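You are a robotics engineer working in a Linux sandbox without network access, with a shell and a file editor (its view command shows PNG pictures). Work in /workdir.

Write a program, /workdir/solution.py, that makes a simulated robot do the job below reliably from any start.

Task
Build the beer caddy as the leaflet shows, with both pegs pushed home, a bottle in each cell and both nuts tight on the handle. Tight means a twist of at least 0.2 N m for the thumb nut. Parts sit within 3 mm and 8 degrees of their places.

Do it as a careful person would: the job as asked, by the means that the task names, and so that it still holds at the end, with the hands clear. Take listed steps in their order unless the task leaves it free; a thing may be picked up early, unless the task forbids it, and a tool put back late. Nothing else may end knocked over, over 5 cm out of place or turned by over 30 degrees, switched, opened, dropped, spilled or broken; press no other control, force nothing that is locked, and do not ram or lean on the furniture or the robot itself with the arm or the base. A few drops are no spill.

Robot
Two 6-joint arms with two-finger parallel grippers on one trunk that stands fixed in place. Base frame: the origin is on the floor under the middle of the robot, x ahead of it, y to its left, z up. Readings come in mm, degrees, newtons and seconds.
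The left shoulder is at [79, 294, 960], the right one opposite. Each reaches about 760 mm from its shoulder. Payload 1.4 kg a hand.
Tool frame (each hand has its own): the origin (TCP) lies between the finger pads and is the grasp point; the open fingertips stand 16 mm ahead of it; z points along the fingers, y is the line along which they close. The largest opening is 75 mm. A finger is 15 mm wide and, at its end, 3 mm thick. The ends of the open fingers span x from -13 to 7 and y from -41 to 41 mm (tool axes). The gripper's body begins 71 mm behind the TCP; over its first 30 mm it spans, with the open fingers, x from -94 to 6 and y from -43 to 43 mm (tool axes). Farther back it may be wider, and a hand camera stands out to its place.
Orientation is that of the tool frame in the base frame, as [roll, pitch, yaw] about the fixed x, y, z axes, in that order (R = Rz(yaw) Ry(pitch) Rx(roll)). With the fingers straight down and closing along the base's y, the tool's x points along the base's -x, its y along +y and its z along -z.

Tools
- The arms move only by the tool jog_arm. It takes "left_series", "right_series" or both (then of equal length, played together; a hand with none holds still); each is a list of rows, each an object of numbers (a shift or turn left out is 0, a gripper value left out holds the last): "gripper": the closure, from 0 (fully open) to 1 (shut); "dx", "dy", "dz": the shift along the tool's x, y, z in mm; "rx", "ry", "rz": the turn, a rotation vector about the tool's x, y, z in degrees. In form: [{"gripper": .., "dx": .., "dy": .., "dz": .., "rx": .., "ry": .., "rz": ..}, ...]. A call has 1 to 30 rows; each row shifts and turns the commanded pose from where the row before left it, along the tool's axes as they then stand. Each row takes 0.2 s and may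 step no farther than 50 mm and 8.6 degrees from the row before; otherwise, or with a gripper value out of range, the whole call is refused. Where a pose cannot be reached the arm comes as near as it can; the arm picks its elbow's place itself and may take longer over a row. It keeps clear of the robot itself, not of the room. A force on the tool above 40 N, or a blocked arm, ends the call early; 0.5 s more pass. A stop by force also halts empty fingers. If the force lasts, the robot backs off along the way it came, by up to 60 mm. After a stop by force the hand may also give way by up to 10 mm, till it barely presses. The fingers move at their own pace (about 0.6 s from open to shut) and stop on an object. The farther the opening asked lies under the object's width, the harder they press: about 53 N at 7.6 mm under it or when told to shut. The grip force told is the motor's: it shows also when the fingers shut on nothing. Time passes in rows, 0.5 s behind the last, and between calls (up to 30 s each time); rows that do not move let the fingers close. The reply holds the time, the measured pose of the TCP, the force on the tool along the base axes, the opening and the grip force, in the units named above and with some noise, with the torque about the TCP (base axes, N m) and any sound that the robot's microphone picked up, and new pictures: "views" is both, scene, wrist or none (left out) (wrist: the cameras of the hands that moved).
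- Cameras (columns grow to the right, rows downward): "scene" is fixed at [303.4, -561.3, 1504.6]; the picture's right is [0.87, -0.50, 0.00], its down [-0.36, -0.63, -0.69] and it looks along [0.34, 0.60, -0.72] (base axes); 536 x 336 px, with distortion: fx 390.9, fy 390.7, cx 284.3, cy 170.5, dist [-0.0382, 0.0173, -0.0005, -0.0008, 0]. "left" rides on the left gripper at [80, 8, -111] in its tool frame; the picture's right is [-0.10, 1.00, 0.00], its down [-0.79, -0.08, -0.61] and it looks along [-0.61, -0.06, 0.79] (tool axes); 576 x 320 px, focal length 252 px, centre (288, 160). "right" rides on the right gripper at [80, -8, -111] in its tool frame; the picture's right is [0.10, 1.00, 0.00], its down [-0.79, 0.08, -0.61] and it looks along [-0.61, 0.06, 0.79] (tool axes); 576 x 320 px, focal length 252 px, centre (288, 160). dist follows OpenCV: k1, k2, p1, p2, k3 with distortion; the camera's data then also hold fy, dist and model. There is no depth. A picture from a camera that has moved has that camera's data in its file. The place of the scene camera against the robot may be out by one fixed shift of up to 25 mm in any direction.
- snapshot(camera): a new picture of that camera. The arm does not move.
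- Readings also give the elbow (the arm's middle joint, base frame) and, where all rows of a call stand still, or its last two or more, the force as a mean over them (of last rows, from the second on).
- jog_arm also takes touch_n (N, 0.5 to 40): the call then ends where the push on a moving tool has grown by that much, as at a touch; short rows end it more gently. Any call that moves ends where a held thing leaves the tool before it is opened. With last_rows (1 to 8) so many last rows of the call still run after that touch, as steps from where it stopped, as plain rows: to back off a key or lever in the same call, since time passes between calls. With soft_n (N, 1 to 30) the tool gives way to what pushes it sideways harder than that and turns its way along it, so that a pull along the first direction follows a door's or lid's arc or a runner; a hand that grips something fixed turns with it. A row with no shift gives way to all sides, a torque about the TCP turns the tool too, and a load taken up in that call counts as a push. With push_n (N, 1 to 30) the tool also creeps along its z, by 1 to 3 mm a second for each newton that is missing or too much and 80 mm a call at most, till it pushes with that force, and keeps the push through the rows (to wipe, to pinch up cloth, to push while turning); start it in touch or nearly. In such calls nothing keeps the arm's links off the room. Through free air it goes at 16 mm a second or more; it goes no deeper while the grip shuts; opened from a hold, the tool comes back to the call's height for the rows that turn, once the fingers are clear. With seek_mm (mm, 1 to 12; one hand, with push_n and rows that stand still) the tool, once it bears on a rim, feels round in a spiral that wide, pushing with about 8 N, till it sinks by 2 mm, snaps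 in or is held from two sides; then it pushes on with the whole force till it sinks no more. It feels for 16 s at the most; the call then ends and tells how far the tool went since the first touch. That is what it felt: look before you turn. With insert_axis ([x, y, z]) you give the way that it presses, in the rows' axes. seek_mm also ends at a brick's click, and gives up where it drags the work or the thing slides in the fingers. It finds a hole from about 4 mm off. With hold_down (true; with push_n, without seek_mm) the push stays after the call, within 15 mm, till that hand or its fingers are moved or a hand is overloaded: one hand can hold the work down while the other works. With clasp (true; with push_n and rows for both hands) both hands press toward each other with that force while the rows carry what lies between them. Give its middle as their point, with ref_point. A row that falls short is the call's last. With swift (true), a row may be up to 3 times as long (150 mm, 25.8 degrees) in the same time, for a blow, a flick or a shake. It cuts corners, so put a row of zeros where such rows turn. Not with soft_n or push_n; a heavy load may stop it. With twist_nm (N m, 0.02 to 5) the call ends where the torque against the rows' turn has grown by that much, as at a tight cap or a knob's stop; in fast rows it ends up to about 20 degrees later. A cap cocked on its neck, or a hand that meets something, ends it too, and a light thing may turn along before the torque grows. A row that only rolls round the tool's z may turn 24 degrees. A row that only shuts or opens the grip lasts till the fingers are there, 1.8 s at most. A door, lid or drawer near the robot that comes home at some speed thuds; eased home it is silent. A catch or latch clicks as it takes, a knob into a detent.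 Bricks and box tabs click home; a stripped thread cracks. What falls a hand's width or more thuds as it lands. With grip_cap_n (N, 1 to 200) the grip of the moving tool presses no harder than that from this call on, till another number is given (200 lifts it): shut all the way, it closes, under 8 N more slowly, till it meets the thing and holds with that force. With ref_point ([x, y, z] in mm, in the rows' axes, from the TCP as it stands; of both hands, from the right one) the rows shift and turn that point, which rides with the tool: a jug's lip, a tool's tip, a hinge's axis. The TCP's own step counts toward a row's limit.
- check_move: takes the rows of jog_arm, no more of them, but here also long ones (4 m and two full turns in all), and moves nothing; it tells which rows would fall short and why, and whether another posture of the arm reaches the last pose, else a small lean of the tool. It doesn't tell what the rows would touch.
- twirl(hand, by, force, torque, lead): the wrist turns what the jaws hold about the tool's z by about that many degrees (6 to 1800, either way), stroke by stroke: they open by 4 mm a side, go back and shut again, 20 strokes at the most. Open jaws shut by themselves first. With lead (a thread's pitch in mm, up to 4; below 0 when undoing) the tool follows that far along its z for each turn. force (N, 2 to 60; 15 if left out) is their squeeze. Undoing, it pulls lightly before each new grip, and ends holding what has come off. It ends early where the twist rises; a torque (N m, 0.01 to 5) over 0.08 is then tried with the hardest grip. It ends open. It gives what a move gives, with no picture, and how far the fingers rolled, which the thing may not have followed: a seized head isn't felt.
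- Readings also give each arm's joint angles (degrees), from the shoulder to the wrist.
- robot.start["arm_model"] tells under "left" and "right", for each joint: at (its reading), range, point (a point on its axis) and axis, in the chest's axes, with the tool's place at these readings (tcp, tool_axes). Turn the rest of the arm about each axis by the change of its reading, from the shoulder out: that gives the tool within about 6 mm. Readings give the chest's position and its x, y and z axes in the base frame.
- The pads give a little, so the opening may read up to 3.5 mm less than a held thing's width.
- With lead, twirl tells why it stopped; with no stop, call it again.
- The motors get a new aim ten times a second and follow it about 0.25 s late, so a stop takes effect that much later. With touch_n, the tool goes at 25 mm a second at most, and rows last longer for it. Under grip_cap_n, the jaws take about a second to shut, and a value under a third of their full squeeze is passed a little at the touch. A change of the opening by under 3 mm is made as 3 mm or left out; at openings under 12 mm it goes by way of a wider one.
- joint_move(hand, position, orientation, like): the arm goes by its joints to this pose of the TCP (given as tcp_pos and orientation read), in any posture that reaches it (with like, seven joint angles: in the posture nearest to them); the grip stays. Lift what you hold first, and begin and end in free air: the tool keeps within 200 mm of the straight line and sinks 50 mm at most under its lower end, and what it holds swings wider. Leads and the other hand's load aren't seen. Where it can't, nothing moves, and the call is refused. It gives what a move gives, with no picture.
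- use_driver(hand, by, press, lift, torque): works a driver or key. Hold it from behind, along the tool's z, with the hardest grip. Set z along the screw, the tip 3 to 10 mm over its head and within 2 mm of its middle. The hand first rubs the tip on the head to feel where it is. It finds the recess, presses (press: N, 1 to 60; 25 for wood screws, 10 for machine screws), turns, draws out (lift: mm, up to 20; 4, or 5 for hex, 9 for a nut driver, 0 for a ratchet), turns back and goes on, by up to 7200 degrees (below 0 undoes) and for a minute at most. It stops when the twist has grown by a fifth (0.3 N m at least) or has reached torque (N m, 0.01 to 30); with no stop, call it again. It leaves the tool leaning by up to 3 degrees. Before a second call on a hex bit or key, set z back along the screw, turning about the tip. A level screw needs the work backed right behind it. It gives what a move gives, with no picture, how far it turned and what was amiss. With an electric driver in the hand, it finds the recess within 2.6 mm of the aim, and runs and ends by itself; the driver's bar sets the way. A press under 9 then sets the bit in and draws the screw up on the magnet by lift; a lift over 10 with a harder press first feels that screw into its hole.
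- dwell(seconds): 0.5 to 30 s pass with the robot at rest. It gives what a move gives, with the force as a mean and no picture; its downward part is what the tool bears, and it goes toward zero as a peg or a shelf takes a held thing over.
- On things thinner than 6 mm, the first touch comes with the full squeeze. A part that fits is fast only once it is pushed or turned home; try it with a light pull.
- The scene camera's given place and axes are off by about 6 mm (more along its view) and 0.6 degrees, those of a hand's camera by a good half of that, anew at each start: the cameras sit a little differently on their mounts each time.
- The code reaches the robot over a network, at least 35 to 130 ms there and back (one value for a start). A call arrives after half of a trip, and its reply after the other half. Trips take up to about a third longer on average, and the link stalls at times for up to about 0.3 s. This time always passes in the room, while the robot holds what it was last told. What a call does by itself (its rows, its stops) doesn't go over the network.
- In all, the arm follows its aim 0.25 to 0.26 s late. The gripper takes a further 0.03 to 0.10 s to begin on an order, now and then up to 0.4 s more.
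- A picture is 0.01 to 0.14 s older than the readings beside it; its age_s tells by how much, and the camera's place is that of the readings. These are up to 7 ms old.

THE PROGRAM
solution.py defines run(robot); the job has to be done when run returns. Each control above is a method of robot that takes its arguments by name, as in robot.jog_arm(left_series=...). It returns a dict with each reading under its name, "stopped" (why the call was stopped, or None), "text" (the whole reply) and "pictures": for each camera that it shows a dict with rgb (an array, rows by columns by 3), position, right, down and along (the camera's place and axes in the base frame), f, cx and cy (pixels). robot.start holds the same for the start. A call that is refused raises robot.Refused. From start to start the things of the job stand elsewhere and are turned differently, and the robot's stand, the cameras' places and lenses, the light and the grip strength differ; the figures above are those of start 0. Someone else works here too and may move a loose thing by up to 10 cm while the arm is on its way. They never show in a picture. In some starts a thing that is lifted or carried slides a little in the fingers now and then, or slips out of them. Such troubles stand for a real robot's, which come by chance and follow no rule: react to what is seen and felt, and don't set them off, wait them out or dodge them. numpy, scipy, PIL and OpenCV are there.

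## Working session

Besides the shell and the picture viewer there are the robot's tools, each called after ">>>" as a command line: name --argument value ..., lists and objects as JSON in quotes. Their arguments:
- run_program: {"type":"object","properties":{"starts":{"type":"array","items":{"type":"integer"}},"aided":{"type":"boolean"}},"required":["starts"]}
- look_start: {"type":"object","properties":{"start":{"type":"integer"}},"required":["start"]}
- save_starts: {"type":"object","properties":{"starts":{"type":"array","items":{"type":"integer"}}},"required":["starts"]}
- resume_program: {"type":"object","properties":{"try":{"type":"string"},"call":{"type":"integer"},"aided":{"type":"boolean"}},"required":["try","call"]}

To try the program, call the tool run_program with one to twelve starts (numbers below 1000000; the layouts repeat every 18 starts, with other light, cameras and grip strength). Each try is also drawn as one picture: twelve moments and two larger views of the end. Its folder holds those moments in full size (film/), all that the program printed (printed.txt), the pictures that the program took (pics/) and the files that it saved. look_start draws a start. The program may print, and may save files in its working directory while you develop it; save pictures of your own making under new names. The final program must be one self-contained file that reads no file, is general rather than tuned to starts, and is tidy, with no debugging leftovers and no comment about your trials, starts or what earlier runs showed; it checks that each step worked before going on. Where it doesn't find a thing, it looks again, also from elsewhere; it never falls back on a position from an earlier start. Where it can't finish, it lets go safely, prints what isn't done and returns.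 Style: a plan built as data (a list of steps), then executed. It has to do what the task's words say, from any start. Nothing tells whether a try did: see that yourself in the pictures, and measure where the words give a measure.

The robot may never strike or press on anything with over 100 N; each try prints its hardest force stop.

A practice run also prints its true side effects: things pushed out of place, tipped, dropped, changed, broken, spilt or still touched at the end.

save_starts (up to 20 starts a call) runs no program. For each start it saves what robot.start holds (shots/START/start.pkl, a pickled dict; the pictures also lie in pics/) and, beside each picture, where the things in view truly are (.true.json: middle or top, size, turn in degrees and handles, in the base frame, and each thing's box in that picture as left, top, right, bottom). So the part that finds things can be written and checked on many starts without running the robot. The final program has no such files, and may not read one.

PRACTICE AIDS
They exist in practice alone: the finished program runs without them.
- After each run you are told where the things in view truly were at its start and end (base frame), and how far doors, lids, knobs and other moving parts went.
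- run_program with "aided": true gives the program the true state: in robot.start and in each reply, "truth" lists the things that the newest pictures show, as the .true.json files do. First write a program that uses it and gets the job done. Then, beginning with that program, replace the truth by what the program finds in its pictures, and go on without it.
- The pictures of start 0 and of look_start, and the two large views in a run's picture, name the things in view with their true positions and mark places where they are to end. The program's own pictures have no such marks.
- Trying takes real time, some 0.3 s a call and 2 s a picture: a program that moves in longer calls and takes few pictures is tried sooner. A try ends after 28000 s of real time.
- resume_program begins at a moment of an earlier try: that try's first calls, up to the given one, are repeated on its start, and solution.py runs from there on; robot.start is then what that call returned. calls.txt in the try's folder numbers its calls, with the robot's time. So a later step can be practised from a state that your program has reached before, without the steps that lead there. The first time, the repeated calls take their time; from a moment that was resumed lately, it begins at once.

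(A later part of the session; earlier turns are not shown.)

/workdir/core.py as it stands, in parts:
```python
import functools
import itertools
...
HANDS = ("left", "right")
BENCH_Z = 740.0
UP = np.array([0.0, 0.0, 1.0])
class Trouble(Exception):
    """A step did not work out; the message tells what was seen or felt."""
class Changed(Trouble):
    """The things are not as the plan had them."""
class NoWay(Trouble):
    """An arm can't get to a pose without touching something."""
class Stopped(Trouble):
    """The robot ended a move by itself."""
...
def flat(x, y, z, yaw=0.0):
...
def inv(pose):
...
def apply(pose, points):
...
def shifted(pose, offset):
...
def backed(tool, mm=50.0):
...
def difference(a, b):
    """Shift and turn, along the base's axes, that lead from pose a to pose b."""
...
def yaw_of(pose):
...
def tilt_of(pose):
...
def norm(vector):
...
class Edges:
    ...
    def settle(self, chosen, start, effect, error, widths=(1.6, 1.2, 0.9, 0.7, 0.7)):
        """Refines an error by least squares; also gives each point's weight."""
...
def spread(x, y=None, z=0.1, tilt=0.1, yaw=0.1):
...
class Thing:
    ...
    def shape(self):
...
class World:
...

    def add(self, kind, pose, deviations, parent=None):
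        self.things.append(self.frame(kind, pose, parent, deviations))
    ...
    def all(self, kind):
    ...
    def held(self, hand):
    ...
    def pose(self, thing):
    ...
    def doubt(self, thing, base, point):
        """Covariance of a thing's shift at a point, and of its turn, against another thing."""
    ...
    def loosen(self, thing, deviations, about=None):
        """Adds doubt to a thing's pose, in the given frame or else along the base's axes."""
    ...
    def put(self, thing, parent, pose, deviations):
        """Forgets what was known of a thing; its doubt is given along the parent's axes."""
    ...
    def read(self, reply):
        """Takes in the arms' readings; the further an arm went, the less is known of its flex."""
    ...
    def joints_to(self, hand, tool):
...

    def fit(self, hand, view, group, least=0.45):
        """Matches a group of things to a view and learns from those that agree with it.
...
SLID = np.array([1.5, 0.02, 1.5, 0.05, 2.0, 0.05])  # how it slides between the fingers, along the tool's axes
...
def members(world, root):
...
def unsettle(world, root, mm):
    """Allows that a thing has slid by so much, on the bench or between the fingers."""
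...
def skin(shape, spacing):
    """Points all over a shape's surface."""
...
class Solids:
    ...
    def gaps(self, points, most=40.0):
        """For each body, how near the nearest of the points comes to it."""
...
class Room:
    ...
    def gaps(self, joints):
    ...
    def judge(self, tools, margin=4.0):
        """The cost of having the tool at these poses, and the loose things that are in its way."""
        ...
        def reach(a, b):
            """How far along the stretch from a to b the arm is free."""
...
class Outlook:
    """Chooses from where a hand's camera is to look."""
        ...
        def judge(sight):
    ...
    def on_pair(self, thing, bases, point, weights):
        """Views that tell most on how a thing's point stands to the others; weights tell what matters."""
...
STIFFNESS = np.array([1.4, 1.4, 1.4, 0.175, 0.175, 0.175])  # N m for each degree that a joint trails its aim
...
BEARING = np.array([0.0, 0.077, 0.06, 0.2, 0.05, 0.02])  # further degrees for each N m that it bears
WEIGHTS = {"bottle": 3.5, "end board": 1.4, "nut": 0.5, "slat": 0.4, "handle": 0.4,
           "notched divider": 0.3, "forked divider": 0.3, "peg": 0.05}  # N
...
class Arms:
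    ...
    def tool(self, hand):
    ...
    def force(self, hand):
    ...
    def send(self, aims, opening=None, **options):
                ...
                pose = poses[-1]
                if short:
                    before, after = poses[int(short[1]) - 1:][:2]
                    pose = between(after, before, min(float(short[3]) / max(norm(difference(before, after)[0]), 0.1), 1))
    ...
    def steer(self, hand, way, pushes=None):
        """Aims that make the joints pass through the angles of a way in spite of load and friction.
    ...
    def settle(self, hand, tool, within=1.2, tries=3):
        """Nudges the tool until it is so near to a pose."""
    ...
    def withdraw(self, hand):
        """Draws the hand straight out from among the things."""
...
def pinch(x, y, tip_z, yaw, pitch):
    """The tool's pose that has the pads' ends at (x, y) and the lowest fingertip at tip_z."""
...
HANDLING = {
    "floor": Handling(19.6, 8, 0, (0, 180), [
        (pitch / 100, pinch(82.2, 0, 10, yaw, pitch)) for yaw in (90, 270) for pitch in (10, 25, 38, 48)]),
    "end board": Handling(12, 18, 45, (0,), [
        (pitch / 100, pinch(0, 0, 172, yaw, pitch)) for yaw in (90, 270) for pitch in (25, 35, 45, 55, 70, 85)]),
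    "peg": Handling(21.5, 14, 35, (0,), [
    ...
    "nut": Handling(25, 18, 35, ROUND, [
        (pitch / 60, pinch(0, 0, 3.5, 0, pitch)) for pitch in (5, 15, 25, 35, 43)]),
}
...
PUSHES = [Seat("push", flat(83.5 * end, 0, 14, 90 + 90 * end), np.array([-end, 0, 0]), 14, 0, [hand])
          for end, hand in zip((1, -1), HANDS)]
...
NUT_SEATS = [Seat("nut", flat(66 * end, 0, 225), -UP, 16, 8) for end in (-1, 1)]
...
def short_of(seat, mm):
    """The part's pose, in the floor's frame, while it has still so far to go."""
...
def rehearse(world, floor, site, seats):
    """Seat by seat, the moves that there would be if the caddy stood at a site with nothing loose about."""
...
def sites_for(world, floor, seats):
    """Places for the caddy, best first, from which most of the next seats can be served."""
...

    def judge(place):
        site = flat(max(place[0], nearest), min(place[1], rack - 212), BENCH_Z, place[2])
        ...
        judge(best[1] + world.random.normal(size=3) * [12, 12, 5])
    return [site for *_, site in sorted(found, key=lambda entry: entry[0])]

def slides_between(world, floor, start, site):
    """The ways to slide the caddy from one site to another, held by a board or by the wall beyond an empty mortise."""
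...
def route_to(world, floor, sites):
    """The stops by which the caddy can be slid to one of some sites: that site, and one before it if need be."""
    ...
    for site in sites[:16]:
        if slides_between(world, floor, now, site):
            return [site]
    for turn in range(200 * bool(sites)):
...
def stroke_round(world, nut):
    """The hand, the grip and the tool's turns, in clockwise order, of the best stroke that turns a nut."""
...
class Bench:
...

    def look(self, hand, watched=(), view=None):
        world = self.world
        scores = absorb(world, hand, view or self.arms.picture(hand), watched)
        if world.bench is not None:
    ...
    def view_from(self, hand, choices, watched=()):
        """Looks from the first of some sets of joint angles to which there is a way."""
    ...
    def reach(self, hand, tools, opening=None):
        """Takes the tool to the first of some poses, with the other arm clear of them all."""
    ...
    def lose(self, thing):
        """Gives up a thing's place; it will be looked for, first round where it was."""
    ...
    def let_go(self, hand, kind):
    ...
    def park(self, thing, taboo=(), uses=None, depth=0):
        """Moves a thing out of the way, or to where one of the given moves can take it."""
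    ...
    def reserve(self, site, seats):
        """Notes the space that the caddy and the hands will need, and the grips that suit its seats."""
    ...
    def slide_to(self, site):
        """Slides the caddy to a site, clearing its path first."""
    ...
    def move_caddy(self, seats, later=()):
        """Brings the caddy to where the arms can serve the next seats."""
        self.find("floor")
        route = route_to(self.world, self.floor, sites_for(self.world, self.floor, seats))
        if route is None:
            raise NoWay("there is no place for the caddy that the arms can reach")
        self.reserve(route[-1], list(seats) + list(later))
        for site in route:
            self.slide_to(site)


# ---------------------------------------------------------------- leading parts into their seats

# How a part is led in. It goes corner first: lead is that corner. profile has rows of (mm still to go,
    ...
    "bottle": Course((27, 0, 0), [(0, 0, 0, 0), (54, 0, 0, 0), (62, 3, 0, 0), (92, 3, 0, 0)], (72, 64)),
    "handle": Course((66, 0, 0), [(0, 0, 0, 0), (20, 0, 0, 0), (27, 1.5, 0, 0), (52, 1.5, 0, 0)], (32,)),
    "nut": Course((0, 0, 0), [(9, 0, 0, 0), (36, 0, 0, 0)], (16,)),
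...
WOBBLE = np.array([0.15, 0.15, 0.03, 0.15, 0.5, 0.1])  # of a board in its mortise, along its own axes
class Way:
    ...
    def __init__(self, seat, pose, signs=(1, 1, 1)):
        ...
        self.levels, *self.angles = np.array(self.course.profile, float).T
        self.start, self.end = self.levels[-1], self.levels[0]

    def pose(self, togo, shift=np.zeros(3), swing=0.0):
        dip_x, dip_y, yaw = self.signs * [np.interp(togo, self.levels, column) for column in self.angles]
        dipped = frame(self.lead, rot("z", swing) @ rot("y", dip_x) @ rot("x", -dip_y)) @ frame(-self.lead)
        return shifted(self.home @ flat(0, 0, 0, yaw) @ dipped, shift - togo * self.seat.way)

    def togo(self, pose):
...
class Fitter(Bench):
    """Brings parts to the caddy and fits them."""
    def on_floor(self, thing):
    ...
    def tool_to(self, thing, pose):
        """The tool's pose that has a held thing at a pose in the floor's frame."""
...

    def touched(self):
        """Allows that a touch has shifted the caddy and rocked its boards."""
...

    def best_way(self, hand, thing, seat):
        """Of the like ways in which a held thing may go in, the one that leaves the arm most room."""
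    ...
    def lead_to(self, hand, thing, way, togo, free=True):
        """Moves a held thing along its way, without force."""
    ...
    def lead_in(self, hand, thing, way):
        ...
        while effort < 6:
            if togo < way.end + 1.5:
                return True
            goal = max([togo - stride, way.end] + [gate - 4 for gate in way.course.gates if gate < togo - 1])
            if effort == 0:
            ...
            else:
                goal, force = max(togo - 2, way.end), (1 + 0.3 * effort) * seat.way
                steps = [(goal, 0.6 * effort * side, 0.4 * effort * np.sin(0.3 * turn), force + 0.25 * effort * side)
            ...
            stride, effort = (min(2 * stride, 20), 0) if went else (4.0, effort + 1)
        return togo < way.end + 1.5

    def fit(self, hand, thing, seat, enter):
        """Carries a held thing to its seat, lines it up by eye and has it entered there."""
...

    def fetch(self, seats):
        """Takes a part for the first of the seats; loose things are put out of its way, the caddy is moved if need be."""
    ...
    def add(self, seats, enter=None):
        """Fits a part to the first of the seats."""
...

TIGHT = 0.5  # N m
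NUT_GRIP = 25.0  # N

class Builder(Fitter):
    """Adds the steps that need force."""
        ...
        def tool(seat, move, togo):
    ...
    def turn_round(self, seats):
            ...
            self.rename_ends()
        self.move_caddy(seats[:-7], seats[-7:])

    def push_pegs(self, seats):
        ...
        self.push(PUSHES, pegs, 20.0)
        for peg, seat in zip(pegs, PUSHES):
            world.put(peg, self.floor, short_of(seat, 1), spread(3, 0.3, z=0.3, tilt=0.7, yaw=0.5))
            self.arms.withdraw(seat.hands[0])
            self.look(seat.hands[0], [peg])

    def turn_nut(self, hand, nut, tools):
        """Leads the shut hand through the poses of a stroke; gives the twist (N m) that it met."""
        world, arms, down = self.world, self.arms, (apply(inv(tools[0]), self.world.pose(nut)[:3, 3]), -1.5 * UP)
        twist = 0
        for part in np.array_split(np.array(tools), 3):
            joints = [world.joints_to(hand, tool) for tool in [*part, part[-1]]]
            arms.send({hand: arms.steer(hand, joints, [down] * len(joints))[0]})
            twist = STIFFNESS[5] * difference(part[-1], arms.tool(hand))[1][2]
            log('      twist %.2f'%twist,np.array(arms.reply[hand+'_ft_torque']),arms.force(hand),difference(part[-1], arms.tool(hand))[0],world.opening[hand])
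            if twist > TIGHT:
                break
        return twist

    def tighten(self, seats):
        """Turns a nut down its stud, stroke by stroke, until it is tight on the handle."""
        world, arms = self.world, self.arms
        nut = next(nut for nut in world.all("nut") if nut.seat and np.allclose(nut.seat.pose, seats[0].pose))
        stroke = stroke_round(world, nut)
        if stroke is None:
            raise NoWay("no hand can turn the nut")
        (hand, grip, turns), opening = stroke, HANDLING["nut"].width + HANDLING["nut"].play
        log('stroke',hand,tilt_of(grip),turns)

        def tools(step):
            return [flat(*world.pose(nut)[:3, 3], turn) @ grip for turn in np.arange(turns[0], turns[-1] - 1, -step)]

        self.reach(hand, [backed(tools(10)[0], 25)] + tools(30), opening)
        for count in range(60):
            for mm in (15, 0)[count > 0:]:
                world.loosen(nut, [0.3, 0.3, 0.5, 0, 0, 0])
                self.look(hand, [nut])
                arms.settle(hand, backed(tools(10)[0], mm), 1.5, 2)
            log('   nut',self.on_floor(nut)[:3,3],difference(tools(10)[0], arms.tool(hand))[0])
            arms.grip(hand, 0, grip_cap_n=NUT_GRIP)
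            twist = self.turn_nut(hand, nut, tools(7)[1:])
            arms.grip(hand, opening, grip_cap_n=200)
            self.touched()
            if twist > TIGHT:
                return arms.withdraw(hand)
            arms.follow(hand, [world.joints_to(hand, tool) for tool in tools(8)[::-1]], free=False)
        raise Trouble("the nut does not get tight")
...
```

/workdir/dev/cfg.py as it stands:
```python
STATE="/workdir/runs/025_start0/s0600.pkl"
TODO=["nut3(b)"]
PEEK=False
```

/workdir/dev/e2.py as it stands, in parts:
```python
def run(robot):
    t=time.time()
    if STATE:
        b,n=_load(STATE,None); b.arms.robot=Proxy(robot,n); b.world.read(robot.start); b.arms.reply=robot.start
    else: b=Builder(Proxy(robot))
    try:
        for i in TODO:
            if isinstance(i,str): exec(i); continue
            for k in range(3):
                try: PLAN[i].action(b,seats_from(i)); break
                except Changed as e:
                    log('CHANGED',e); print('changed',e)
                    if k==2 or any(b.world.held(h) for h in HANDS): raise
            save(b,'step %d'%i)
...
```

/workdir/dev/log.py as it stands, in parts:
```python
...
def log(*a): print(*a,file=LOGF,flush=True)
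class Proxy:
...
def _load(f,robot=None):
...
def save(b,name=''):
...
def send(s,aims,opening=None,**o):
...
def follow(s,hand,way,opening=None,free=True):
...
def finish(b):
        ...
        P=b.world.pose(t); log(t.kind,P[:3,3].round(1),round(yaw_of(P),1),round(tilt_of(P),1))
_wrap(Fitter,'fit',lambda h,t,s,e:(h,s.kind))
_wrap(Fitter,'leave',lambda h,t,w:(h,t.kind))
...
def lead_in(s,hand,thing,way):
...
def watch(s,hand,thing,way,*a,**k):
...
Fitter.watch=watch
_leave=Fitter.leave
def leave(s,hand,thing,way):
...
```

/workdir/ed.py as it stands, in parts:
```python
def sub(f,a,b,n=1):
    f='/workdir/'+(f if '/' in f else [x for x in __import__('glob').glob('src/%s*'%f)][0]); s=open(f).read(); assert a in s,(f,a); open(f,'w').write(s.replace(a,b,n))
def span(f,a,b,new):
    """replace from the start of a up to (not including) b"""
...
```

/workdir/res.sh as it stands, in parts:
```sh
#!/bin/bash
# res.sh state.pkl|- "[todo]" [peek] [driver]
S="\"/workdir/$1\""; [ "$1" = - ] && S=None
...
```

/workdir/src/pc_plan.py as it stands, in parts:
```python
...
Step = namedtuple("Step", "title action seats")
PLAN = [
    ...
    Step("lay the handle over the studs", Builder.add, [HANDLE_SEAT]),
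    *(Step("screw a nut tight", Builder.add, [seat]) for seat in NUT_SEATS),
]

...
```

```bash
cd /workdir && export OMP_NUM_THREADS=1; python - <<'E'
from tr import *
import os
for run in ('021_start0','022_start0','025_start0'):
  fs=sorted(glob.glob(f'runs/{run}/w*.pkl'))
  for f in (fs[25::9] if run<'022' else fs[-14:] if run<'023' else fs[::9]):
    w=load(f)[0]; fl=w.all('floor')[0]; B=[t for t in members(w,fl) if t.kind=='end board']
    print(f[5:8],f[-8:-4],*[apply(t.pose,[0,0,237]).round(1) for t in B],[np.sqrt(np.diag(w.doubt(t,fl,apply(w.pose(t),[0,0,237])))[:2]).round(1) for t in B])
E
cat src/p5*.py
```

```text
021 0073 [-65.5   1.  241.6] [array([0.3, 0.3])]
021 0097 [-65.9   0.6 241.6] [ 66.2  -0.3 241.1] [array([0.2, 0.2]), array([0.2, 0.3])]
021 0128 [-66.3   0.2 241.5] [ 66.2  -0.6 241. ] [array([1., 2.]), array([1., 2.])]
021 0155 [ 66.   -0.1 241.4] [-66.5  -0.1 241.2] [array([0.2, 0.1]), array([0.2, 0.2])]
021 0182 [ 66.2  -0.3 241.4] [-66.3  -0.4 241.2] [array([0.1, 0.1]), array([0.1, 0.1])]
021 0224 [ 66.    0.2 241.4] [-66.5  -0.1 241.3] [array([1.4, 1.7]), array([1.4, 1.7])]
021 0244 [ 65.7   0.3 241.3] [-66.3   0.  241.3] [array([0.2, 0.3]), array([0.2, 0.2])]
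021 0273 [ 66.2   0.  241.3] [-66.1  -0.  241.3] [array([0.2, 0.2]), array([0.2, 0.2])]
022 0517 [ 66.2  -0.2 241.3] [-67.1  -0.4 241.2] [array([0.3, 0.3]), array([0.3, 0.2])]
022 0519 [ 66.2  -0.3 241.3] [-67.1  -0.4 241.2] [array([0.3, 0.3]), array([0.3, 0.2])]
022 0523 [ 66.2  -0.3 241.3] [-67.1  -0.4 241.2] [array([0.3, 0.3]), array([0.3, 0.2])]
022 0525 [ 66.2  -0.3 241.3] [-67.1  -0.4 241.2] [array([0.3, 0.3]), array([0.3, 0.2])]
022 0527 [ 66.2  -0.3 241.3] [-67.   -0.4 241.2] [array([0.2, 0.3]), array([0.3, 0.2])]
022 0529 [ 66.2  -0.4 241.3] [-67.1  -0.5 241.2] [array([0.2, 0.3]), array([0.3, 0.2])]
022 0531 [ 66.2  -0.4 241.3] [-67.   -0.5 241.2] [array([0.2, 0.2]), array([0.2, 0.2])]
022 0533 [ 66.2  -0.4 241.3] [-66.9  -0.5 241.3] [array([0.2, 0.2]), array([0.2, 0.2])]
022 0542 [ 66.2  -0.4 241.3] [-66.9  -0.5 241.3] [array([1.4, 1.7]), array([1.4, 1.7])]
022 0544 [ 66.2  -0.4 241.3] [-66.8  -1.3 241.3] [array([1.4, 1.7]), array([0.6, 0.6])]
022 0546 [ 66.1  -1.1 241.3] [-66.3  -0.9 241.3] [array([0.3, 0.4]), array([0.3, 0.3])]
022 0548 [ 66.1  -1.1 241.3] [-66.3  -0.9 241.3] [array([0.2, 0.3]), array([0.3, 0.3])]
022 0558 [ 66.2  -1.1 241.3] [-66.3  -0.9 241.3] [array([1.4, 1.7]), array([1.4, 1.7])]
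022 0559 [ 65.7  -0.2 241.3] [-67.1  -0.8 241.3] [array([0.3, 0.4]), array([0.5, 0.6])]
025 0599 [ 66.1  -0.3 241.3] [-67.    0.  241.2] [array([0.2, 0.2]), array([0.2, 0.1])]
025 0650 [ 66.2  -0.8 241.2] [-68.1  -0.6 241.1] [array([1.7, 1.8]), array([1.5, 1.6])]
025 0717 [ 66.1  -1.2 241.2] [-68.   -1.  241.1] [array([1.8, 1.9]), array([1.9, 1.7])]


# ---------------------------------------------------------------- finding and following things

# What is looked for: its colour, how many there are, the turns to try, and its members as
# (kind, x, y, z, yaw). The parts that stand in racks are looked for together with their racks.
Sought = namedtuple("Sought", "material count yaws members")
SOUGHT = [
    Sought(GREEN, 1, range(-9, 10, 3), [
        ("slat rack", 0, 0, 0, 0), ("slat", -52, 0, 4, -90), ("slat", 0, 0, 4, -90),
        ("forked divider", 52, 0, 4, -90), ("board rack", 183, 20, 0, 0),
        ("end board", 183, -12, 4, 90), ("end board", 183, 52, 4, -90)]),
    Sought(PALE, 1, range(0, 180, 9), [("floor", 0, 0, 0, 0)]),
    Sought(BROWN, 1, range(-15, 16, 5), [("divider stand", 0, 0, 0, 0), ("notched divider", 0, 0, 4, 0)]),
    Sought(BRASS, 4, [0], [("bottle", 0, 0, 0, 0)]),
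    Sought(BROWN, 1, range(0, 180, 6), [("handle", 0, 0, 0, 0)]),
    Sought(BROWN, 2, range(0, 360, 15), [("peg", 0, 0, 9, 0)]),
    Sought(BRASS, 2, [0], [("nut", 0, 0, 0, 0)]),
]
RACKS = ("slat rack", "board rack", "divider stand")
WORKTOP = np.array([(-112.0, -660.0), (385.0, 225.0)])  # corners, from the slat rack's middle
AHEAD = flat(390, 290, BENCH_Z)  # until that rack is found: puts the worktop squarely before the robot
ON_BENCH = spread(1, z=0.04, tilt=0.03, yaw=0.7)  # how a thing slides on the bench
SLID = np.array([1.5, 0.02, 1.5, 0.05, 2.0, 0.05])  # how it slides between the fingers, along the tool's axes


def soft(values, width):
    return 0.5 + 0.5 * np.tanh(values / (2 * width))


def colour_maps(view, free):
    """For each material, how well each pixel's colour suits it, judged against the grey bench."""
    logs = np.log(cv2.GaussianBlur(view.rgb.astype(np.float32), (0, 0), 0.8) + 8)
    hues = np.stack([logs[..., 0] - logs[..., 2], logs[..., 1] - logs[..., 0]], axis=2)
    grey = free & (np.abs(hues[..., 0] - 0.07) < 0.2) & (np.abs(hues[..., 1] + 0.03) < 0.1)
    warm, green = np.moveaxis(hues - (np.median(hues[grey], axis=0) if grey.any() else 0), 2, 0)
    red, wood = -green - 0.39 * warm, soft(warm - 0.2, 0.04)
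    glare = soft(logs[..., :2].min(2) - 5.42, 0.03) * soft(warm - 0.02, 0.02)
    greens = cv2.morphologyEx(soft(green - 0.09, 0.02), cv2.MORPH_CLOSE, np.ones((7, 7)))
    return {GREEN: greens,
            PALE: np.maximum(glare, wood * soft(0.03 - red, 0.012) * soft(0.75 - warm, 0.05)),
            BROWN: soft(warm - 0.36, 0.06) * soft(red + 0.003, 0.012),
            BRASS: np.maximum(glare, wood * soft(-0.04 - red, 0.015))}


def template(sought, random):
    """Points inside the pieces of the sought colour, and a fence of points round them."""
    pieces = [apply(flat(*place), piece.corners) for kind, *place in sought.members
              for piece in SHAPES[kind].solids if piece.material == sought.material]
    inside = np.vstack([random.dirichlet(np.full(len(corners), 1.5 / len(corners)), 48 // len(pieces)) @ corners
                        for corners in pieces])
    corners = np.vstack(pieces)
    swollen = (corners[:, None, :2] + ring(6.0, 8)).reshape(-1, 2)
    hull = swollen[ConvexHull(swollen).vertices]
    hull = np.vstack([hull, hull[:1]])
    run = np.r_[0, np.cumsum(np.linalg.norm(np.diff(hull, axis=0), axis=1))]
    fence = np.c_[tuple(np.interp(np.arange(24) * run[-1] / 24, run, column) for column in hull.T)]
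    return np.vstack([inside, lift(fence, 2, corners[:, 2].min()), lift(fence, 2, corners[:, 2].max())])


def colour_guesses(world, view, camera, sought, colour, hits):
    """Poses on the bench at which the sought thing's colour fills its outline, with scores, best first."""
    points = template(sought, world.random)
    inside = points[:-48]
    middle = inside[np.linalg.norm(inside - inside.mean(0), axis=1).argmin()]
    known = (hits.owner >= 0) & (hits.material == sought.material)
    rows, columns = np.nonzero((colour > 0.6) & ~known)
    rays = view.rays(np.c_[columns, rows]) @ camera[:3, :3].T
    rays = rays[rays[:, 2] < -0.1]
    places = camera[:2, 3] + rays[:, :2] * (BENCH_Z + middle[2] - camera[2, 3]) / rays[:, 2:]
    low, high = ((170, -480), (870, 520)) if world.bench is None else world.bench[:2, 3] + WORKTOP
    places = np.unique(np.round(places[((places > low) & (places < high)).all(1)] / 3) * 3, axis=0)
    places = world.random.permutation(places)[:30000 // max(len(sought.yaws), 10)]
    to_camera = inv(camera).astype(np.float32)

    def score(places, yaw):
        local = (points - [*middle[:2], 0]) @ (to_camera[:3, :3] @ rot("z", yaw)).T
        seen = (apply(to_camera, lift(places, 2, BENCH_Z))[:, None] + local).astype(np.float32)
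        pixels = view.project(seen)
        column, row = np.moveaxis(np.clip(np.rint(pixels), 0, view.size - 1).astype(int), 2, 0)
        hidden = ~view.holds(pixels, 0) | known[row, column]
        hidden |= (hits.owner[row, column] >= 0) & (hits.depth[row, column] < seen[..., 2])
        values = colour[row, column]
        filled = np.where(hidden, 0.3, values)[:, :-48].mean(1)
        fence = np.where(hidden, 0.2, values)[:, -48:].reshape(len(places), 2, 24).min(1).mean(1)
        return filled - 1.5 * fence

    if not len(places):
        return
    scores = np.array([score(places, yaw) for yaw in sought.yaws])
    while scores.max() > 0.4:
        turn, best = np.unravel_index(scores.argmax(), scores.shape)
        near = places[best] + world.random.normal(size=(150, 2)) * 3
        yaws = [sought.yaws[turn] + step for step in ((-6, -3, 0, 3, 6) if len(sought.yaws) > 1 else (0,))]
        fine = np.array([score(near, yaw) for yaw in yaws])
        step, nearest = np.unravel_index(fine.argmax(), fine.shape)
        yield flat(*near[nearest], BENCH_Z, yaws[step]) @ frame((-middle[0], -middle[1], 0)), fine.max()
        alike = np.abs(wrap(np.array(sought.yaws) - sought.yaws[turn], 180)) < 40
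        scores[np.ix_(alike, np.linalg.norm(places - places[best], axis=1) < 30)] = 0


def try_guess(world, hand, view, sought, pose, colour_score):
    """Keeps a guess if the picture shows the edges of such a thing there."""
    before = world.snapshot()
    (kind, *place), *others = sought.members
    group = [world.add(kind, pose @ flat(*place), EXACT)]
    camera, errors = world.locate(world.camera[hand])
    ray = pose[:3, 3] - camera[:3, 3]
    errors = carried(errors, ray)
    errors[:3] -= np.outer(ray / ray[2], errors[2])
    errors[3:5] = 0
    world.tie(group[0], errors)
    world.loosen(group[0], ON_BENCH * [6, 6, 1, 1, 1, 0 if len(sought.yaws) == 1 else 7])
    for kind, *place in others:
        doubt = spread(3, z=0.04, tilt=0.03, yaw=0.5) if kind in RACKS else spread(1, tilt=0.4, yaw=0.4)
        group.append(world.add(kind, flat(*place), doubt, group[0]))
    scores = np.array([(0, 0), *world.fit(hand, view, group).values()])
    there = world.pose(group[0])[:2, 3]
    crowded = any(thing.parent is None and thing not in group and norm(thing.pose[:2, 3] - there) < 20
                  for thing in world.things)
    agreement, outline = scores.T
    if (crowded or outline.sum() < 5 or (agreement[outline > 25] < 0.4).any()
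            or np.average(agreement, weights=outline) < 0.76 - 0.25 * colour_score):
        world.restore(before)
        return False
    if group[0].kind == "slat rack":
        world.bench = world.pose(group[0])
    return True


def missing(world):
    return [sought for sought in SOUGHT if len(world.all(sought.members[-1][0])) < sought.count]


def find_missing(world, hand, view):
    """Looks through a view for all that has not been found yet or has been lost."""
    hits = None
    for sought in missing(world):
        for _ in range(sought.count):
            camera = world.pose(world.camera[hand])
            if hits is None:
                grid = np.mgrid[1:view.size[1]:3, 1:view.size[0]:3]
                coarse = cast(view, camera, world.bodies(hand)[1], grid[::-1].reshape(2, -1).T.astype(float))
                fine = np.ix_(np.arange(view.size[1]) // 3, np.arange(view.size[0]) // 3)
                hits = Hits(*(column.reshape(grid[0].shape)[fine] for column in coarse[:3]), None, None)
                colours = colour_maps(view, hits.material == GREY)
            guesses = colour_guesses(world, view, camera, sought, colours[sought.material], hits)
            if not any(try_guess(world, hand, view, sought, *guess) for guess in itertools.islice(guesses, 4)):
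                break
            hits = None
            if sought not in missing(world):
                break


def is_loose(thing):
    return thing.parent is None and thing.kind not in RACKS and thing.kind != "floor"


def members(world, root):
    return [root] + [thing for thing in world.things if thing.parent is root]


def root_of(world, thing):
    """The thing on the bench, or in a hand, that carries this one."""
    return root_of(world, thing.parent) if thing.parent in world.things else thing


def mean_score(scores, things):
    """The mean agreement of some things, and the amount of their outline."""
    agreement, outline = np.array([(0, 1e-6)] + [scores[thing] for thing in things if thing in scores]).T
    return np.average(agreement, weights=outline), outline.sum()


def unsettle(world, root, mm):
    """Allows that a thing has slid by so much, on the bench or between the fingers."""
    if root.parent is None:
        world.loosen(root, ON_BENCH * [mm, mm, 1, 1, 1, mm])
    else:
        world.loosen(root, SLID * mm / 2, world.pose(root.parent))


def fit_widely(world, hand, view, group):
    """Fits a group; what agrees badly is tried again with more doubt, and the better fit is kept."""
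    before, families = world.snapshot(), {}
    for thing in group:
        families.setdefault(root_of(world, thing), []).append(thing)
    scores = world.fit(hand, view, group)
    for mm in (4, 12):
        poor = [root for root, family in families.items()
                for agreement, outline in [mean_score(scores, family)] if agreement < 0.58 and outline > 8]
        if not poor:
            break
        best, doubted = world.snapshot(), sum((families[root] for root in poor), [])
        world.restore(before)
        world.loosen(world.flex[hand], FLEX * mm / 6)
        for root in poor:
            unsettle(world, root, mm)
        wider = world.fit(hand, view, group)
        if (mean_score(wider, doubted)[0] > max(mean_score(scores, doubted)[0] + 0.1, 0.5)
                and mean_score(wider, group)[0] > mean_score(scores, group)[0]):
            scores = wider
        else:
            world.restore(best)
    return scores


def absorb(world, hand, view, watched=()):
    """Learns what a view shows; gives the agreement and the outline seen for each thing in it."""
    if world.held(hand) is None:
        world.fit(hand, view, world.fingers[hand], 0.6)
    steady = [thing for thing in world.things if thing not in watched and not is_loose(thing)]
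    scores = fit_widely(world, hand, view, steady) if steady else {}
    for thing in list(watched) + [thing for thing in world.things if is_loose(thing) and thing not in watched]:
        scores.update(fit_widely(world, hand, view, [thing]))
    for root in [thing for thing in world.things if thing.parent is None]:
        family = members(world, root)
        agreement, outline = mean_score(scores, family)
        if agreement > 0.5:
            root.misses = 0
        elif agreement < 0.33 and outline > 6:
            root.misses += 2 if agreement < 0.15 and outline > 40 else 1
        as_found = any([kind for kind, *_ in sought.members] == [thing.kind for thing in family] for sought in SOUGHT)
        if root.misses >= 2 and as_found:
            world.things = [thing for thing in world.things if thing not in family]
    find_missing(world, hand, view)
    world.bench = world.pose(world.all("slat rack")[0]) if world.all("slat rack") else None
    return scores
```

```bash
cd /workdir && export OMP_NUM_THREADS=1; python - <<'E'
from ed import *
# nuts
sub('p8','pinch(0, 0, 3.5, 0, pitch)','pinch(-1, 0, 3.5, 0, pitch)')
span('pb','TIGHT = 0.5','class Builder','')
span('pb','    def turn_nut(',None,'''    def turn_nut(self, hand, nut, tools):
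        """Leads the shut hand through the poses of a stroke, a few at a time; tells whether the nut got tight.

        The twist (N m) shows both in the torque reading and in how far the soft wrist trails."""
        world, arms, strain = self.world, self.arms, 0.0
        down = apply(inv(tools[0]), world.pose(nut)[:3, 3]), -1.5 * UP
        for first in range(1, len(tools) - 1, 3):
            part = tools[first:first + 3]
            joints = [world.joints_to(hand, tool) for tool in part + part[-1:]]
            arms.send({hand: arms.steer(hand, joints, [down] * len(joints))[0]})
            trailing = STIFFNESS[5] * (difference(part[-1], arms.tool(hand))[1][2] - 0.6)
            twist = (trailing + arms.reply[hand + "_ft_torque"][2]) / 2
            strain = max(strain + twist - 0.17, 0)
            log('      twist %.2f %.2f'%(twist,strain),np.array(arms.reply[hand+'_ft_torque']),arms.force(hand),difference(part[-1], arms.tool(hand))[0],world.opening[hand])
            if strain > 0.26:
                return True
        return False

    def tighten(self, seats):
        """Turns a nut down its stud, stroke by stroke, until it is tight on the handle."""
        world, arms, nut = self.world, self.arms, self.occupant(seats[0])
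        stroke, opening = stroke_round(world, nut), HANDLING["nut"].width + HANDLING["nut"].play
        if stroke is None:
            self.move_caddy(seats)
            raise Changed("no hand could turn the nut")
        hand, grip, turns = stroke
        log('stroke',hand,tilt_of(grip),turns)

        def tools(step=7.2):
            return [flat(*world.pose(nut)[:3, 3], turn) @ grip for turn in np.arange(turns[0], turns[-1] - 1, -step)]

        self.reach(hand, [backed(tools()[0], 25)] + tools(30), opening)
        for count in range(60):
            for mm in (15, 0)[count > 0:]:
                world.loosen(nut, [0.3, 0.3, 0.5, 0, 0, 0])
                self.look(hand, [nut])
                arms.settle(hand, backed(tools()[0], mm), 1.5, 2)
            log('   nut',self.on_floor(nut)[:3,3],difference(tools(10)[0], arms.tool(hand))[0])
            try:
                tight = arms.grip(hand, 0) > 20 and self.turn_nut(hand, nut, tools())
            finally:
                arms.grip(hand, opening)
                self.touched(0.3)
            if tight:
                arms.withdraw(hand)
                return self.check(nut, seats[0].pose)
            arms.follow(hand, [world.joints_to(hand, tool) for tool in tools(8)[::-1]], free=False)
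        raise Trouble("the nut does not get tight")

    def recover(self, kind=None):
        """After a mishap: draws the hands back, looks afresh and sets down what is not of the kind needed next."""
        for hand in HANDS:
            self.check_grip(hand)
        self.touched(2.0)
        for hand in HANDS:
            self.arms.withdraw(hand)
            self.look(hand)
        for thing in filter(None, map(self.world.held, HANDS)):
            if thing.kind != kind:
                self.park(thing)

    def carry_out(self, step, seats):
        """Does a step, trying again after each mishap; tells whether it is done."""
        for attempt in range(8):
            try:
                if attempt:
                    self.recover(seats[0].kind if attempt % 3 else None)
                step.action(self, seats)
                return True
            except (Trouble, self.arms.robot.Refused) as trouble:
                print(f"{step.title}: {trouble}")
        return False

    def clear_hands(self):
        """Sets down what is still held and takes both hands away from the work."""
        for hand in HANDS:
            for action in (self.recover, functools.partial(self.rest, hand)):
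                with contextlib.suppress(Trouble, self.arms.robot.Refused):
                    action()
''')
sub('pb','''        self.move_caddy(seats[:-7], seats[-7:])''','''        self.move_caddy(*near_and_later(seats))''')
sub('pb','''            self.look(seat.hands[0], [peg])
''','''        for peg, seat in zip(pegs, PUSHES):
            self.check(peg, seat.pose, 1.8)
''')
sub('pb','self.move_caddy(*near_and_later(seats))','self.move_caddy(seats[:7], seats[7:])')
# plan
sub('pc','''    *(Step("screw a nut tight", Builder.add, [seat]) for seat in NUT_SEATS),
''','''    *(Step("set a nut on its stud", Builder.add, [seat]) for seat in NUT_SEATS),
    *(Step("screw a nut tight", Builder.tighten, [seat]) for seat in NUT_SEATS),
    Step("make sure that the first nut is still tight", Builder.tighten, NUT_SEATS[:1]),
''')
s=open('src/pc_plan.py').read()+'''

def run(robot):
    builder = Builder(robot)
    for number, step in enumerate(PLAN):
        if not builder.carry_out(step, seats_from(number)):
            print("Not done: " + "; ".join(step.title for step in PLAN[number:]))
            break
    builder.clear_hands()
'''
open('src/pc_plan.py','w').write(s)
# fitting
sub('pa','[(0, 0, 0, 0), (20, 0, 0, 0), (27, 1.5, 0, 0), (52, 1.5, 0, 0)], (32,))','[(0, 0, 0, 0), (14, 0, 0, 0), (23, 2.5, 0, 0), (52, 2.5, 0, 0)], (32, 26))')
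sub('pa','''        self.start, self.end = self.levels[-1], self.levels[0]
''','''        self.start, self.end = self.levels[-1], self.levels[0]
        self.strays = np.zeros((2, 3))  # how far the rim at each gate stands off its place
''')
sub('pa','''        return shifted(self.home @ flat(0, 0, 0, yaw) @ dipped, shift - togo * self.seat.way)''','''        stray = self.strays[sum(togo < gate - 4.5 for gate in self.course.gates[:-1])]
        return shifted(self.home @ flat(0, 0, 0, yaw) @ dipped, shift + stray - togo * self.seat.way)''')
span('pa','    def touched(self):','    def best_way','''    def occupant(self, seat):
        """The part that has been put on a seat, if any."""
        return next((thing for thing in members(self.world, self.floor)[1:]
                     if thing.kind == seat.kind and norm(thing.pose[:2, 3] - seat.pose[:2, 3]) < 30), None)

    def touched(self, mm=0.7):
        """Allows that a touch has shifted the caddy and rocked its boards."""
        for floor in self.world.all("floor"):
            unsettle(self.world, floor, mm)
        for board in self.world.all("end board"):
            if board.seat:
                self.world.loosen(board, WOBBLE * min(mm / 0.7, 1), self.world.pose(board))

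    def aim_at_studs(self, way):
        """Leads a way to the tips of the studs as they stand, since the boards may lean."""
        tips = [apply(board.pose, (0, 0, 237)) for board in self.world.all("end board")]
        tips.sort(key=lambda tip: norm(tip - apply(way.home, way.lead)))
        way.strays = np.array([(x - np.copysign(66, x), y, 0) for x, y, _ in tips])

''')
sub('pa','''            if togo < way.end + 1.5:
                return True
            goal = max([togo - stride, way.end] +''','''            if togo < way.end + 2:
                return True
            goal = max([togo - stride, way.end - 1.5] +''')
sub('pa','goal, force = max(togo - 2, way.end), (1','goal, force = togo - 2, (1')
sub('pa','''        return togo < way.end + 1.5

''','''        return togo < way.end + 3

''')
span('pa','    def fit(self,','    def fetch(','''    def fit(self, hand, thing, seat):
        """Carries a held thing to its seat, lines it up by eye and leads it in."""
        world, arms = self.world, self.arms
        way = self.best_way(hand, thing, seat)
        tools = [self.tool_to(thing, way.pose(togo)) for togo in (way.start, seat.entry, way.end)]
        self.reach(hand, tools + [backed(tools[-1])])
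        for _ in range(3):
            world.loosen(thing, SLID, arms.tool(hand))
            eye = self.watch(hand, thing, way)
            for gap in (8, 3):
                self.lead_to(hand, thing, way, seat.entry + gap)
                self.look(eye, [thing])
                if seat.kind in ("handle", "nut"):
                    self.aim_at_studs(way)
            arms.settle(hand, self.tool_to(thing, way.pose(seat.entry + 2)), 0.8)
            done = self.lead_in(hand, thing, way)
            self.touched()
            world.loosen(thing, SLID, arms.tool(hand))
            self.look(eye, [thing])
            if done and way.togo(self.on_floor(thing)) < way.end + 4:
                return way
            self.lead_to(hand, thing, way, way.start, free=False)
        raise Changed(f"the {thing.kind} does not go into its place")

    def leave(self, hand, thing, way):
        """Lets go of a thing at its seat."""
        pose = way.pose(way.end) if thing.kind in ("peg", "nut") else way.home
        self.world.put(thing, self.floor, pose, spread(0.3, z=0.5, tilt=0.7, yaw=0.3) + 1.5 * np.abs([*way.seat.way, 0, 0, 0]))
        thing.seat = way.seat
        self.let_go(hand, thing.kind)

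    def check(self, thing, pose, within=2.5):
        """Looks until it has seen that a thing on the caddy lies so near to a place."""
        world, seen = self.world, 0.0
        for count, eye in enumerate(HANDS * 3):
            if count < 2:
                scores = self.look(eye, [thing])
            else:
                point = apply(world.pose(thing), thing.shape.corners.mean(0))
                views = Outlook(world, eye).on_pair(thing, [self.floor], point, np.array([1, 1, 1, 0.3, 0.3, 0]))
                scores = self.view_from(eye, views, [thing])
            agreement, outline = scores.get(thing, (0, 0))
            seen += outline * (agreement > 0.45)
            log('   check',thing.kind,eye,agreement,outline,thing.pose[:3,3]-pose[:3,3])
            if count and seen > 8 and norm(thing.pose[:3, 3] - pose[:3, 3]) < within:
                return
        raise Changed(f"the {thing.kind} is not seen at its place")

''')
span('pa','    def add(self',None,'''    def add(self, seats):
        """Fits a part to the first of the seats."""
        world, seat = self.world, seats[0]
        if not self.occupant(seat):
            hand = next((hand for hand in HANDS if world.held(hand)), None) or self.fetch(seats)
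            self.leave(hand, world.held(hand), self.fit(hand, world.held(hand), seat))
        started = seat.kind in ("peg", "nut")
        self.check(self.occupant(seat), short_of(seat, seat.release * started), 6.0 if started else 2.5)
''')
sub('p7','"bottle": 3.5','"bottle": 3.9')
sub('p7','''            if short:
                raise NoWay(short[2])''','''            if any("leant" in key for key in self.reply):
                raise Stopped("an arm leant on something")
            if short:
                raise NoWay(short[2])''')
# bench
sub('p9','''    def look(self, hand, watched=(), view=None):
        world = self.world
''','''    def check_grip(self, hand):
        """Tells whether a hand has lost what it held."""
        thing = self.world.held(hand)
        lost = thing is not None and self.world.opening[hand] < HANDLING[thing.kind].width - 5
        if lost:
            self.lose(thing)
        return lost

    def look(self, hand, watched=(), view=None):
        world = self.world
        if any([self.check_grip(holder) for holder in HANDS]):
            raise Changed("a part has slipped out of the fingers")
''')
sub('p9','''        route = route_to(self.world, self.floor, sites_for(self.world, self.floor, seats))
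        if route is None:
            raise NoWay("there is no place for the caddy that the arms can reach")
        self.reserve(route[-1], list(seats) + list(later))
        for site in route:
            self.slide_to(site)
''','''        route = route_to(self.world, self.floor, sites_for(self.world, self.floor, seats))
        if route is None:
            raise NoWay("there is no place for the caddy that the arms can reach")
        self.reserve(route[-1] if route else self.world.pose(self.floor), list(seats) + list(later))
        for site in route:
            self.slide_to(site)
            shift, turn = difference(site, self.world.pose(self.floor))
            if norm(shift) > 30 or norm(turn) > 15:
                raise Changed("the caddy has not followed the hand")
''')
sub('p8','''        if slides_between(world, floor, now, site):
            return [site]''','''        if np.allclose(site, now):
            return []
        if slides_between(world, floor, now, site):
            return [site]''')
span('p8','    def judge(place):','    return [site for *_, site in sorted(found','''    def judge(site, bonus=0.0):
        close = solids.gaps(apply(site, skin(floor.shape, 11.0))) < 14
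        if not (close & ~np.array(loose)).any():
            costs = [moves[0].cost for moves in itertools.takewhile(len, rehearse(world, floor, site, seats))]
            cost = sum(costs) + 4 * (len(seats) - len(costs)) + 3 * (len(costs) < len(seats)) + 0.3 * close.sum()
            if costs:
                found.append((cost + norm(site[:3, 3] - now[:3, 3]) / 300 - bonus, site))

    def site_at(x, y, yaw):
        return flat(max(x, nearest), min(y, rack - 212), BENCH_Z, yaw)

    judge(now, 0.3 * len(seats))
    for turn in range(150):
        if turn < 24 or len(found) < 4:
            judge(site_at(*[nearest + 15, rack - 240, 122] + (1 + turn / 40) * world.random.uniform(-1, 1, 3) * [40, 50, 20]))
    for _ in range(24 * bool(found)):
        best = sorted(found, key=lambda entry: entry[0])[world.random.integers(min(2, len(found)))][1]
        judge(site_at(*[*best[:2, 3], yaw_of(best)] + world.random.normal(size=3) * [12, 12, 5]))
''')
sub('p8','return [site for *_, site in sorted(found','return [site for _, site in sorted(found')
sub('p1','import functools','import contextlib\nimport functools')
sub('dev/log.py',"lambda h,t,s,e:(h,s.kind)","lambda h,t,s:(h,s.kind)")
span('dev/log.py','_leave=Fitter.leave',None,'''_carry=Builder.carry_out
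def carry_out(s,step,seats):
    i=[k for k,x in enumerate(PLAN) if x is step][0]
    def action(b,seats):
        try: step.action(b,seats)
        except Exception as e:
            log('TROUBLE',i,repr(e),'>'.join(f.name for f in traceback.extract_tb(e.__traceback__)[1:] if f.name!='g')); save(b,'trouble %d'%i); raise
    ok=_carry(s,step._replace(action=action,title='%d'%i),seats); save(s,'step %d %s'%(i,ok)); return ok
Builder.carry_out=carry_out
_recover=Builder.recover
def recover(s,kind=None):
    log('recover',kind)
    try: _recover(s,kind)
    except Exception as e: log('TROUBLE in recover',repr(e),'>'.join(f.name for f in traceback.extract_tb(e.__traceback__)[1:] if f.name!='g')); raise
Builder.recover=recover
''')
open('dev/e2.py','w').write('''def run(robot):
    t=time.time()
    if STATE:
        b,n=_load(STATE,None); b.arms.robot=Proxy(robot,n); b.world.read(robot.start); b.arms.reply=robot.start
    else: b=Builder(Proxy(robot))
    try:
        for i in TODO:
            if isinstance(i,str): exec(i); continue
            if not b.carry_out(PLAN[i],seats_from(i)): print('GAVE UP at',i); break
        if i==len(PLAN)-1 or not STATE: b.clear_hands()
    except Exception as e: log(traceback.format_exc()); print('CRASH',repr(e))
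    finish(b); print('real %.0f cpu %.0f'%(time.time()-t,time.process_time()))
''')
E
head -30 src/p1*.py; grep -n "log(" src/*.py | cut -c1-60; ./res.sh runs/022_start0/s0559.pkl "range(16,21)"; grep -h "NOTE.*lean" runs/018*/log.txt | head -3
```

```text
import contextlib
import functools
import itertools
import re
from collections import namedtuple

import cv2
import numpy as np
from scipy.spatial import ConvexHull
from scipy.spatial.transform import Rotation

HANDS = ("left", "right")
BENCH_Z = 740.0
UP = np.array([0.0, 0.0, 1.0])


class Trouble(Exception):
    """A step did not work out; the message tells what was seen or felt."""


class Changed(Trouble):
    """The things are not as the plan had them."""


class NoWay(Trouble):
    """An arm can't get to a pose without touching something."""


class Stopped(Trouble):
    """The robot ended a move by itself."""
src/p3_sight.py:139:        logs = np.log(colour + 0.006) / 
src/p5_finding.py:33:    logs = np.log(cv2.GaussianBlur(view
src/p6_planning.py:280:            return np.log(np.diag(np.
src/p6_planning.py:288:            return -np.log((weights *
src/pa_fitting.py:185:            log('   check',thing.kind,
src/pb_finishing.py:81:            log('      twist %.2f %.2
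src/pb_finishing.py:94:        log('stroke',hand,tilt_of(gri
src/pb_finishing.py:105:            log('   nut',self.on_flo
   NOTE 150 the left forearm leant on something, up to 4 N 
   NOTE 151 the left forearm leant on something, up to 4 N 
   NOTE 152 the left forearm leant on something, up to 5 N 
```

>>> resume_program --try "022_start0" --call 559

```text
start 0: the program ran to its end; ended at 1816 s after 481 calls; force stops 0; side effects: none; picture: runs/027_start0/film.png
truly, at the start (base frame, mm): caddy floor middle [545.0, 105.0, 752.0], turned -95.0 degrees; end board middle [595.0, 372.0, 862.0], turned -90.0 degrees; locking peg middle [488.0, -77.0, 749.0], turned -64.0 degrees; side slat middle [360.0, 320.0, 780.0], turned -90.0 degrees; end board middle [595.0, 308.0, 862.0], turned 90.0 degrees; locking peg middle [337.0, -39.0, 749.0], turned -96.0 degrees; side slat middle [412.0, 320.0, 780.0], turned -90.0 degrees; notched divider middle [415.0, -205.0, 780.0], turned 0.0 degrees; forked divider middle [464.0, 320.0, 776.0], turned -90.0 degrees; handle bar middle [408.0, 45.0, 748.0], turned -93.0 degrees; stubby bottle middle [608.0, -130.0, 824.0], turned -159.0 degrees; stubby bottle middle [684.0, 173.0, 824.0], turned 79.0 degrees; stubby bottle middle [772.0, -205.0, 824.0], turned -4.0 degrees; stubby bottle middle [610.0, -219.0, 824.0], turned -113.0 degrees; thumb nut middle [649.0, -59.0, 747.0], turned 141.0 degrees; thumb nut middle [367.0, -151.0, 747.0], turned -162.0 degrees
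truly, at the end (base frame, mm): caddy floor middle [388.0, 107.0, 752.0], turned 130.0 degrees; end board middle [431.0, 57.0, 862.0], turned 130.0 degrees; locking peg middle [443.0, 43.0, 754.0], turned -132.0 degrees; side slat middle [339.0, 65.0, 800.0], turned -49.0 degrees; end board middle [346.0, 157.0, 862.0], turned -50.0 degrees; locking peg middle [334.0, 172.0, 754.0], turned -132.0 degrees; side slat middle [437.0, 149.0, 800.0], turned -49.0 degrees; handle bar middle [388.0, 107.0, 957.0], turned -49.0 degrees; stubby bottle middle [393.0, 153.0, 848.0], turned -109.0 degrees; stubby bottle middle [432.0, 106.0, 848.0], turned 14.0 degrees; stubby bottle middle [344.0, 109.0, 848.0], turned 47.0 degrees; stubby bottle middle [384.0, 61.0, 848.0], turned -125.0 degrees; thumb nut middle [346.0, 157.0, 972.0], turned 156.0 degrees; thumb nut middle [431.0, 57.0, 972.0], turned 117.0 degrees; white hose middle [385.0, -396.0, 744.0]; hose plug middle [357.0, -527.0, 748.0], turned 3.0 degrees
real 1386 cpu 27
```

```bash
cd /workdir && sed -n '1,/== state .* end/p' runs/027_start0/log.txt | grep -vE "look |move |   nut|twist" | sed 's/ \+/ /g' | cut -c1-130; grep -E "twist|stroke" runs/027_start0/log.txt | awk '/stroke/{printf "\n"} /twist/{printf "%s ", $2}' | sed 's/0\././g'
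```

```text
[559 1078s] grasp ('left', 'nut', array([ 448., -119., 740.]), np.float64(2.0))
[559 1078s] rest right
[571 1097s] fit ('left', 'nut')
 before watch togo 37.4 off [-2.8 -1. 0. ] turn [-0.2 0.9 0.2] sd [2.76 1.99 1.93 1.27 1.7 0.62]
 after watch togo 39.4 off [-0.8 10.3 0. ] turn [-0.3 0.8 -0.5] sd [0.25 0.25 0.15 0.36 0.41 0.42]
 lead_in [1 1 1] togo 17.5 off [ 0.3 -0.6 0. ] turn [-0.1 -0. -0. ] sd [0.38 0.46 0.25 0.35 0.37 0.42]
 press 581 rows 4 goal 13.5 f 0.5 -> togo 14.6 off [-0.4 0.8 0. ] turn [0. 0.1 0.1] F [ 0.6 -0.6 0.6]
 press 582 rows 5 goal 7.5 f 0.5 -> togo 8.6 off [ 1. -0.2 0. ] turn [ 0.2 -0.3 0.1] F [ 1.8 -0.2 0.1]
[583 1118s] leave ('left', 'nut')
 check nut left 0.7660043800703714 28.554666805449838 [-1.17 -0.52 -0.78]
 check nut right 0.7837727723905831 15.321817401073435 [-1.46 -0.6 -1.4 ]
== state 587 t=1120.6 step 16 True
[587 1121s] grasp ('right', 'nut', array([663., -71., 740.]), np.float64(2.2))
[587 1121s] rest left
[599 1138s] fit ('right', 'nut')
[599 1138s] rest left
 before watch togo 37.8 off [ 0.3 -3.6 0. ] turn [-0. -0. 0.] sd [1.66 2. 1.95 1.73 1.27 0.48]
 after watch togo 36.2 off [ 1.7 -2.4 0. ] turn [-1.2 0. 0.2] sd [0.23 0.26 0.13 0.48 0.4 0.43]
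 lead_in [1 1 1] togo 21.7 off [-0.1 -3. 0. ] turn [-0.6 -0.3 -0. ] sd [0.44 0.46 0.28 0.34 0.32 0.44]
 press 613 rows 4 goal 17.7 f 0.5 -> togo 19.3 off [-0.2 -0.1 0. ] turn [-0. 0.3 -0.1] F [-0.4 -1.3 -0.4]
 press 614 rows 5 goal 12.0 f 0.5 -> togo 13.8 off [-1.7 -1.1 0. ] turn [-0.2 0. -0.2] F [0.5 2. 0.9]
 press 615 rows 5 goal 7.5 f 0.5 -> togo 9.5 off [1. 0. 0.] turn [-0.2 0. 0.1] F [ 0.8 0.6 -1.3]
[616 1173s] leave ('right', 'nut')
 check nut left 0.7222137549115216 24.744929871670774 [ 0.32 -0.4 -1.73]
 check nut right 0.7104513614299354 32.08468930376965 [ 0.19 -0.48 -1.67]
== state 620 t=1175.8 step 17 True
stroke left 137.0 [30, 20, 10, 0, -10, -20, -30, -40, -50, -60, -70, -80, -90]
[620 1176s] rest right
 check nut left 0.7110853550909227 24.61675263927341 [-0.46 -0.35 0.85]
 check nut right 0.7702672552466461 5.591163285400921 [-0.5 -0.4 0.82]
== state 834 t=1506.4 step 18 True
stroke left 155.0 [40, 30, 20, 10, 0, -10, -20, -30, -40, -50, -60, -70, -80, -90]
 check nut left 0.7224820634453567 24.142182327830334 [-1.14 0.14 0.64]
 check nut right 0.6133777415471673 7.318561798692537 [-1.15 0.14 0.64]
== state 1018 t=1787.2 step 19 True
stroke left 137.0 [30, 20, 10, 0, -10, -20, -30, -40, -50, -60, -70, -80, -90, -100]
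 check nut left 0.7206661251232803 25.695150507324875 [-0.08 -0.1 1.04]
 check nut right 0.673964473615339 5.447270049260824 [-0.12 -0.21 0.97]
== state 1033 t=1809.8 step 20 True
recover None
[1036 1811s] rest left
recover None
[1040 1815s] rest right
== state 1040 t=1815.4 end

-.00 .02 .02 .01 -.02 .02 .04 .02 .06 -.02 .06 .06 .03 -.01 -.01 .02 .02 .02 .03 .00 .04 .06 .08 .01 -.00 -.01 .03 .01 .00 .03 .04 .05 .04 .04 .00 .07 .05 .09 .05 .03 .04 .06 .06 .02 .00 .06 .04 .04 .08 .01 .05 .06 .08 .08 .05 .05 .06 .04 .05 .04 .05 .06 .06 .01 .03 .02 .05 .08 .02 .02 .04 .04 .04 .02 .00 .07 .07 .06 .03 .05 .03 .06 .06 .04 .03 .01 .05 .06 .03 .05 -.00 .05 .04 .01 .01 -.00 .02 .01 -.03 -.01 .11 .32 .48 
.02 .02 -.04 .01 -.01 -.04 -.02 .04 -.02 .02 -.00 -.04 -.02 -.00 -.00 .01 .01 -.02 .03 .05 .01 .04 -.01 -.03 .04 .01 .04 .04 .05 -.02 -.01 .04 .01 .04 -.01 .01 .00 .05 .04 .05 .02 .03 .01 .02 .04 .01 .03 -.02 .03 .06 .04 .06 .02 .01 -.02 .01 -.01 -.04 .02 .01 .01 .04 .03 .08 .05 .04 -.00 .03 .06 .02 .05 .06 .05 .05 .04 .05 .04 .05 -.01 .07 .08 .06 .06 .02 .00 .05 .05 .08 .05 .07 .04 .08 .08 .07 .08 .04 .06 .05 .10 .15 .37 .36 
.27 .48 
```

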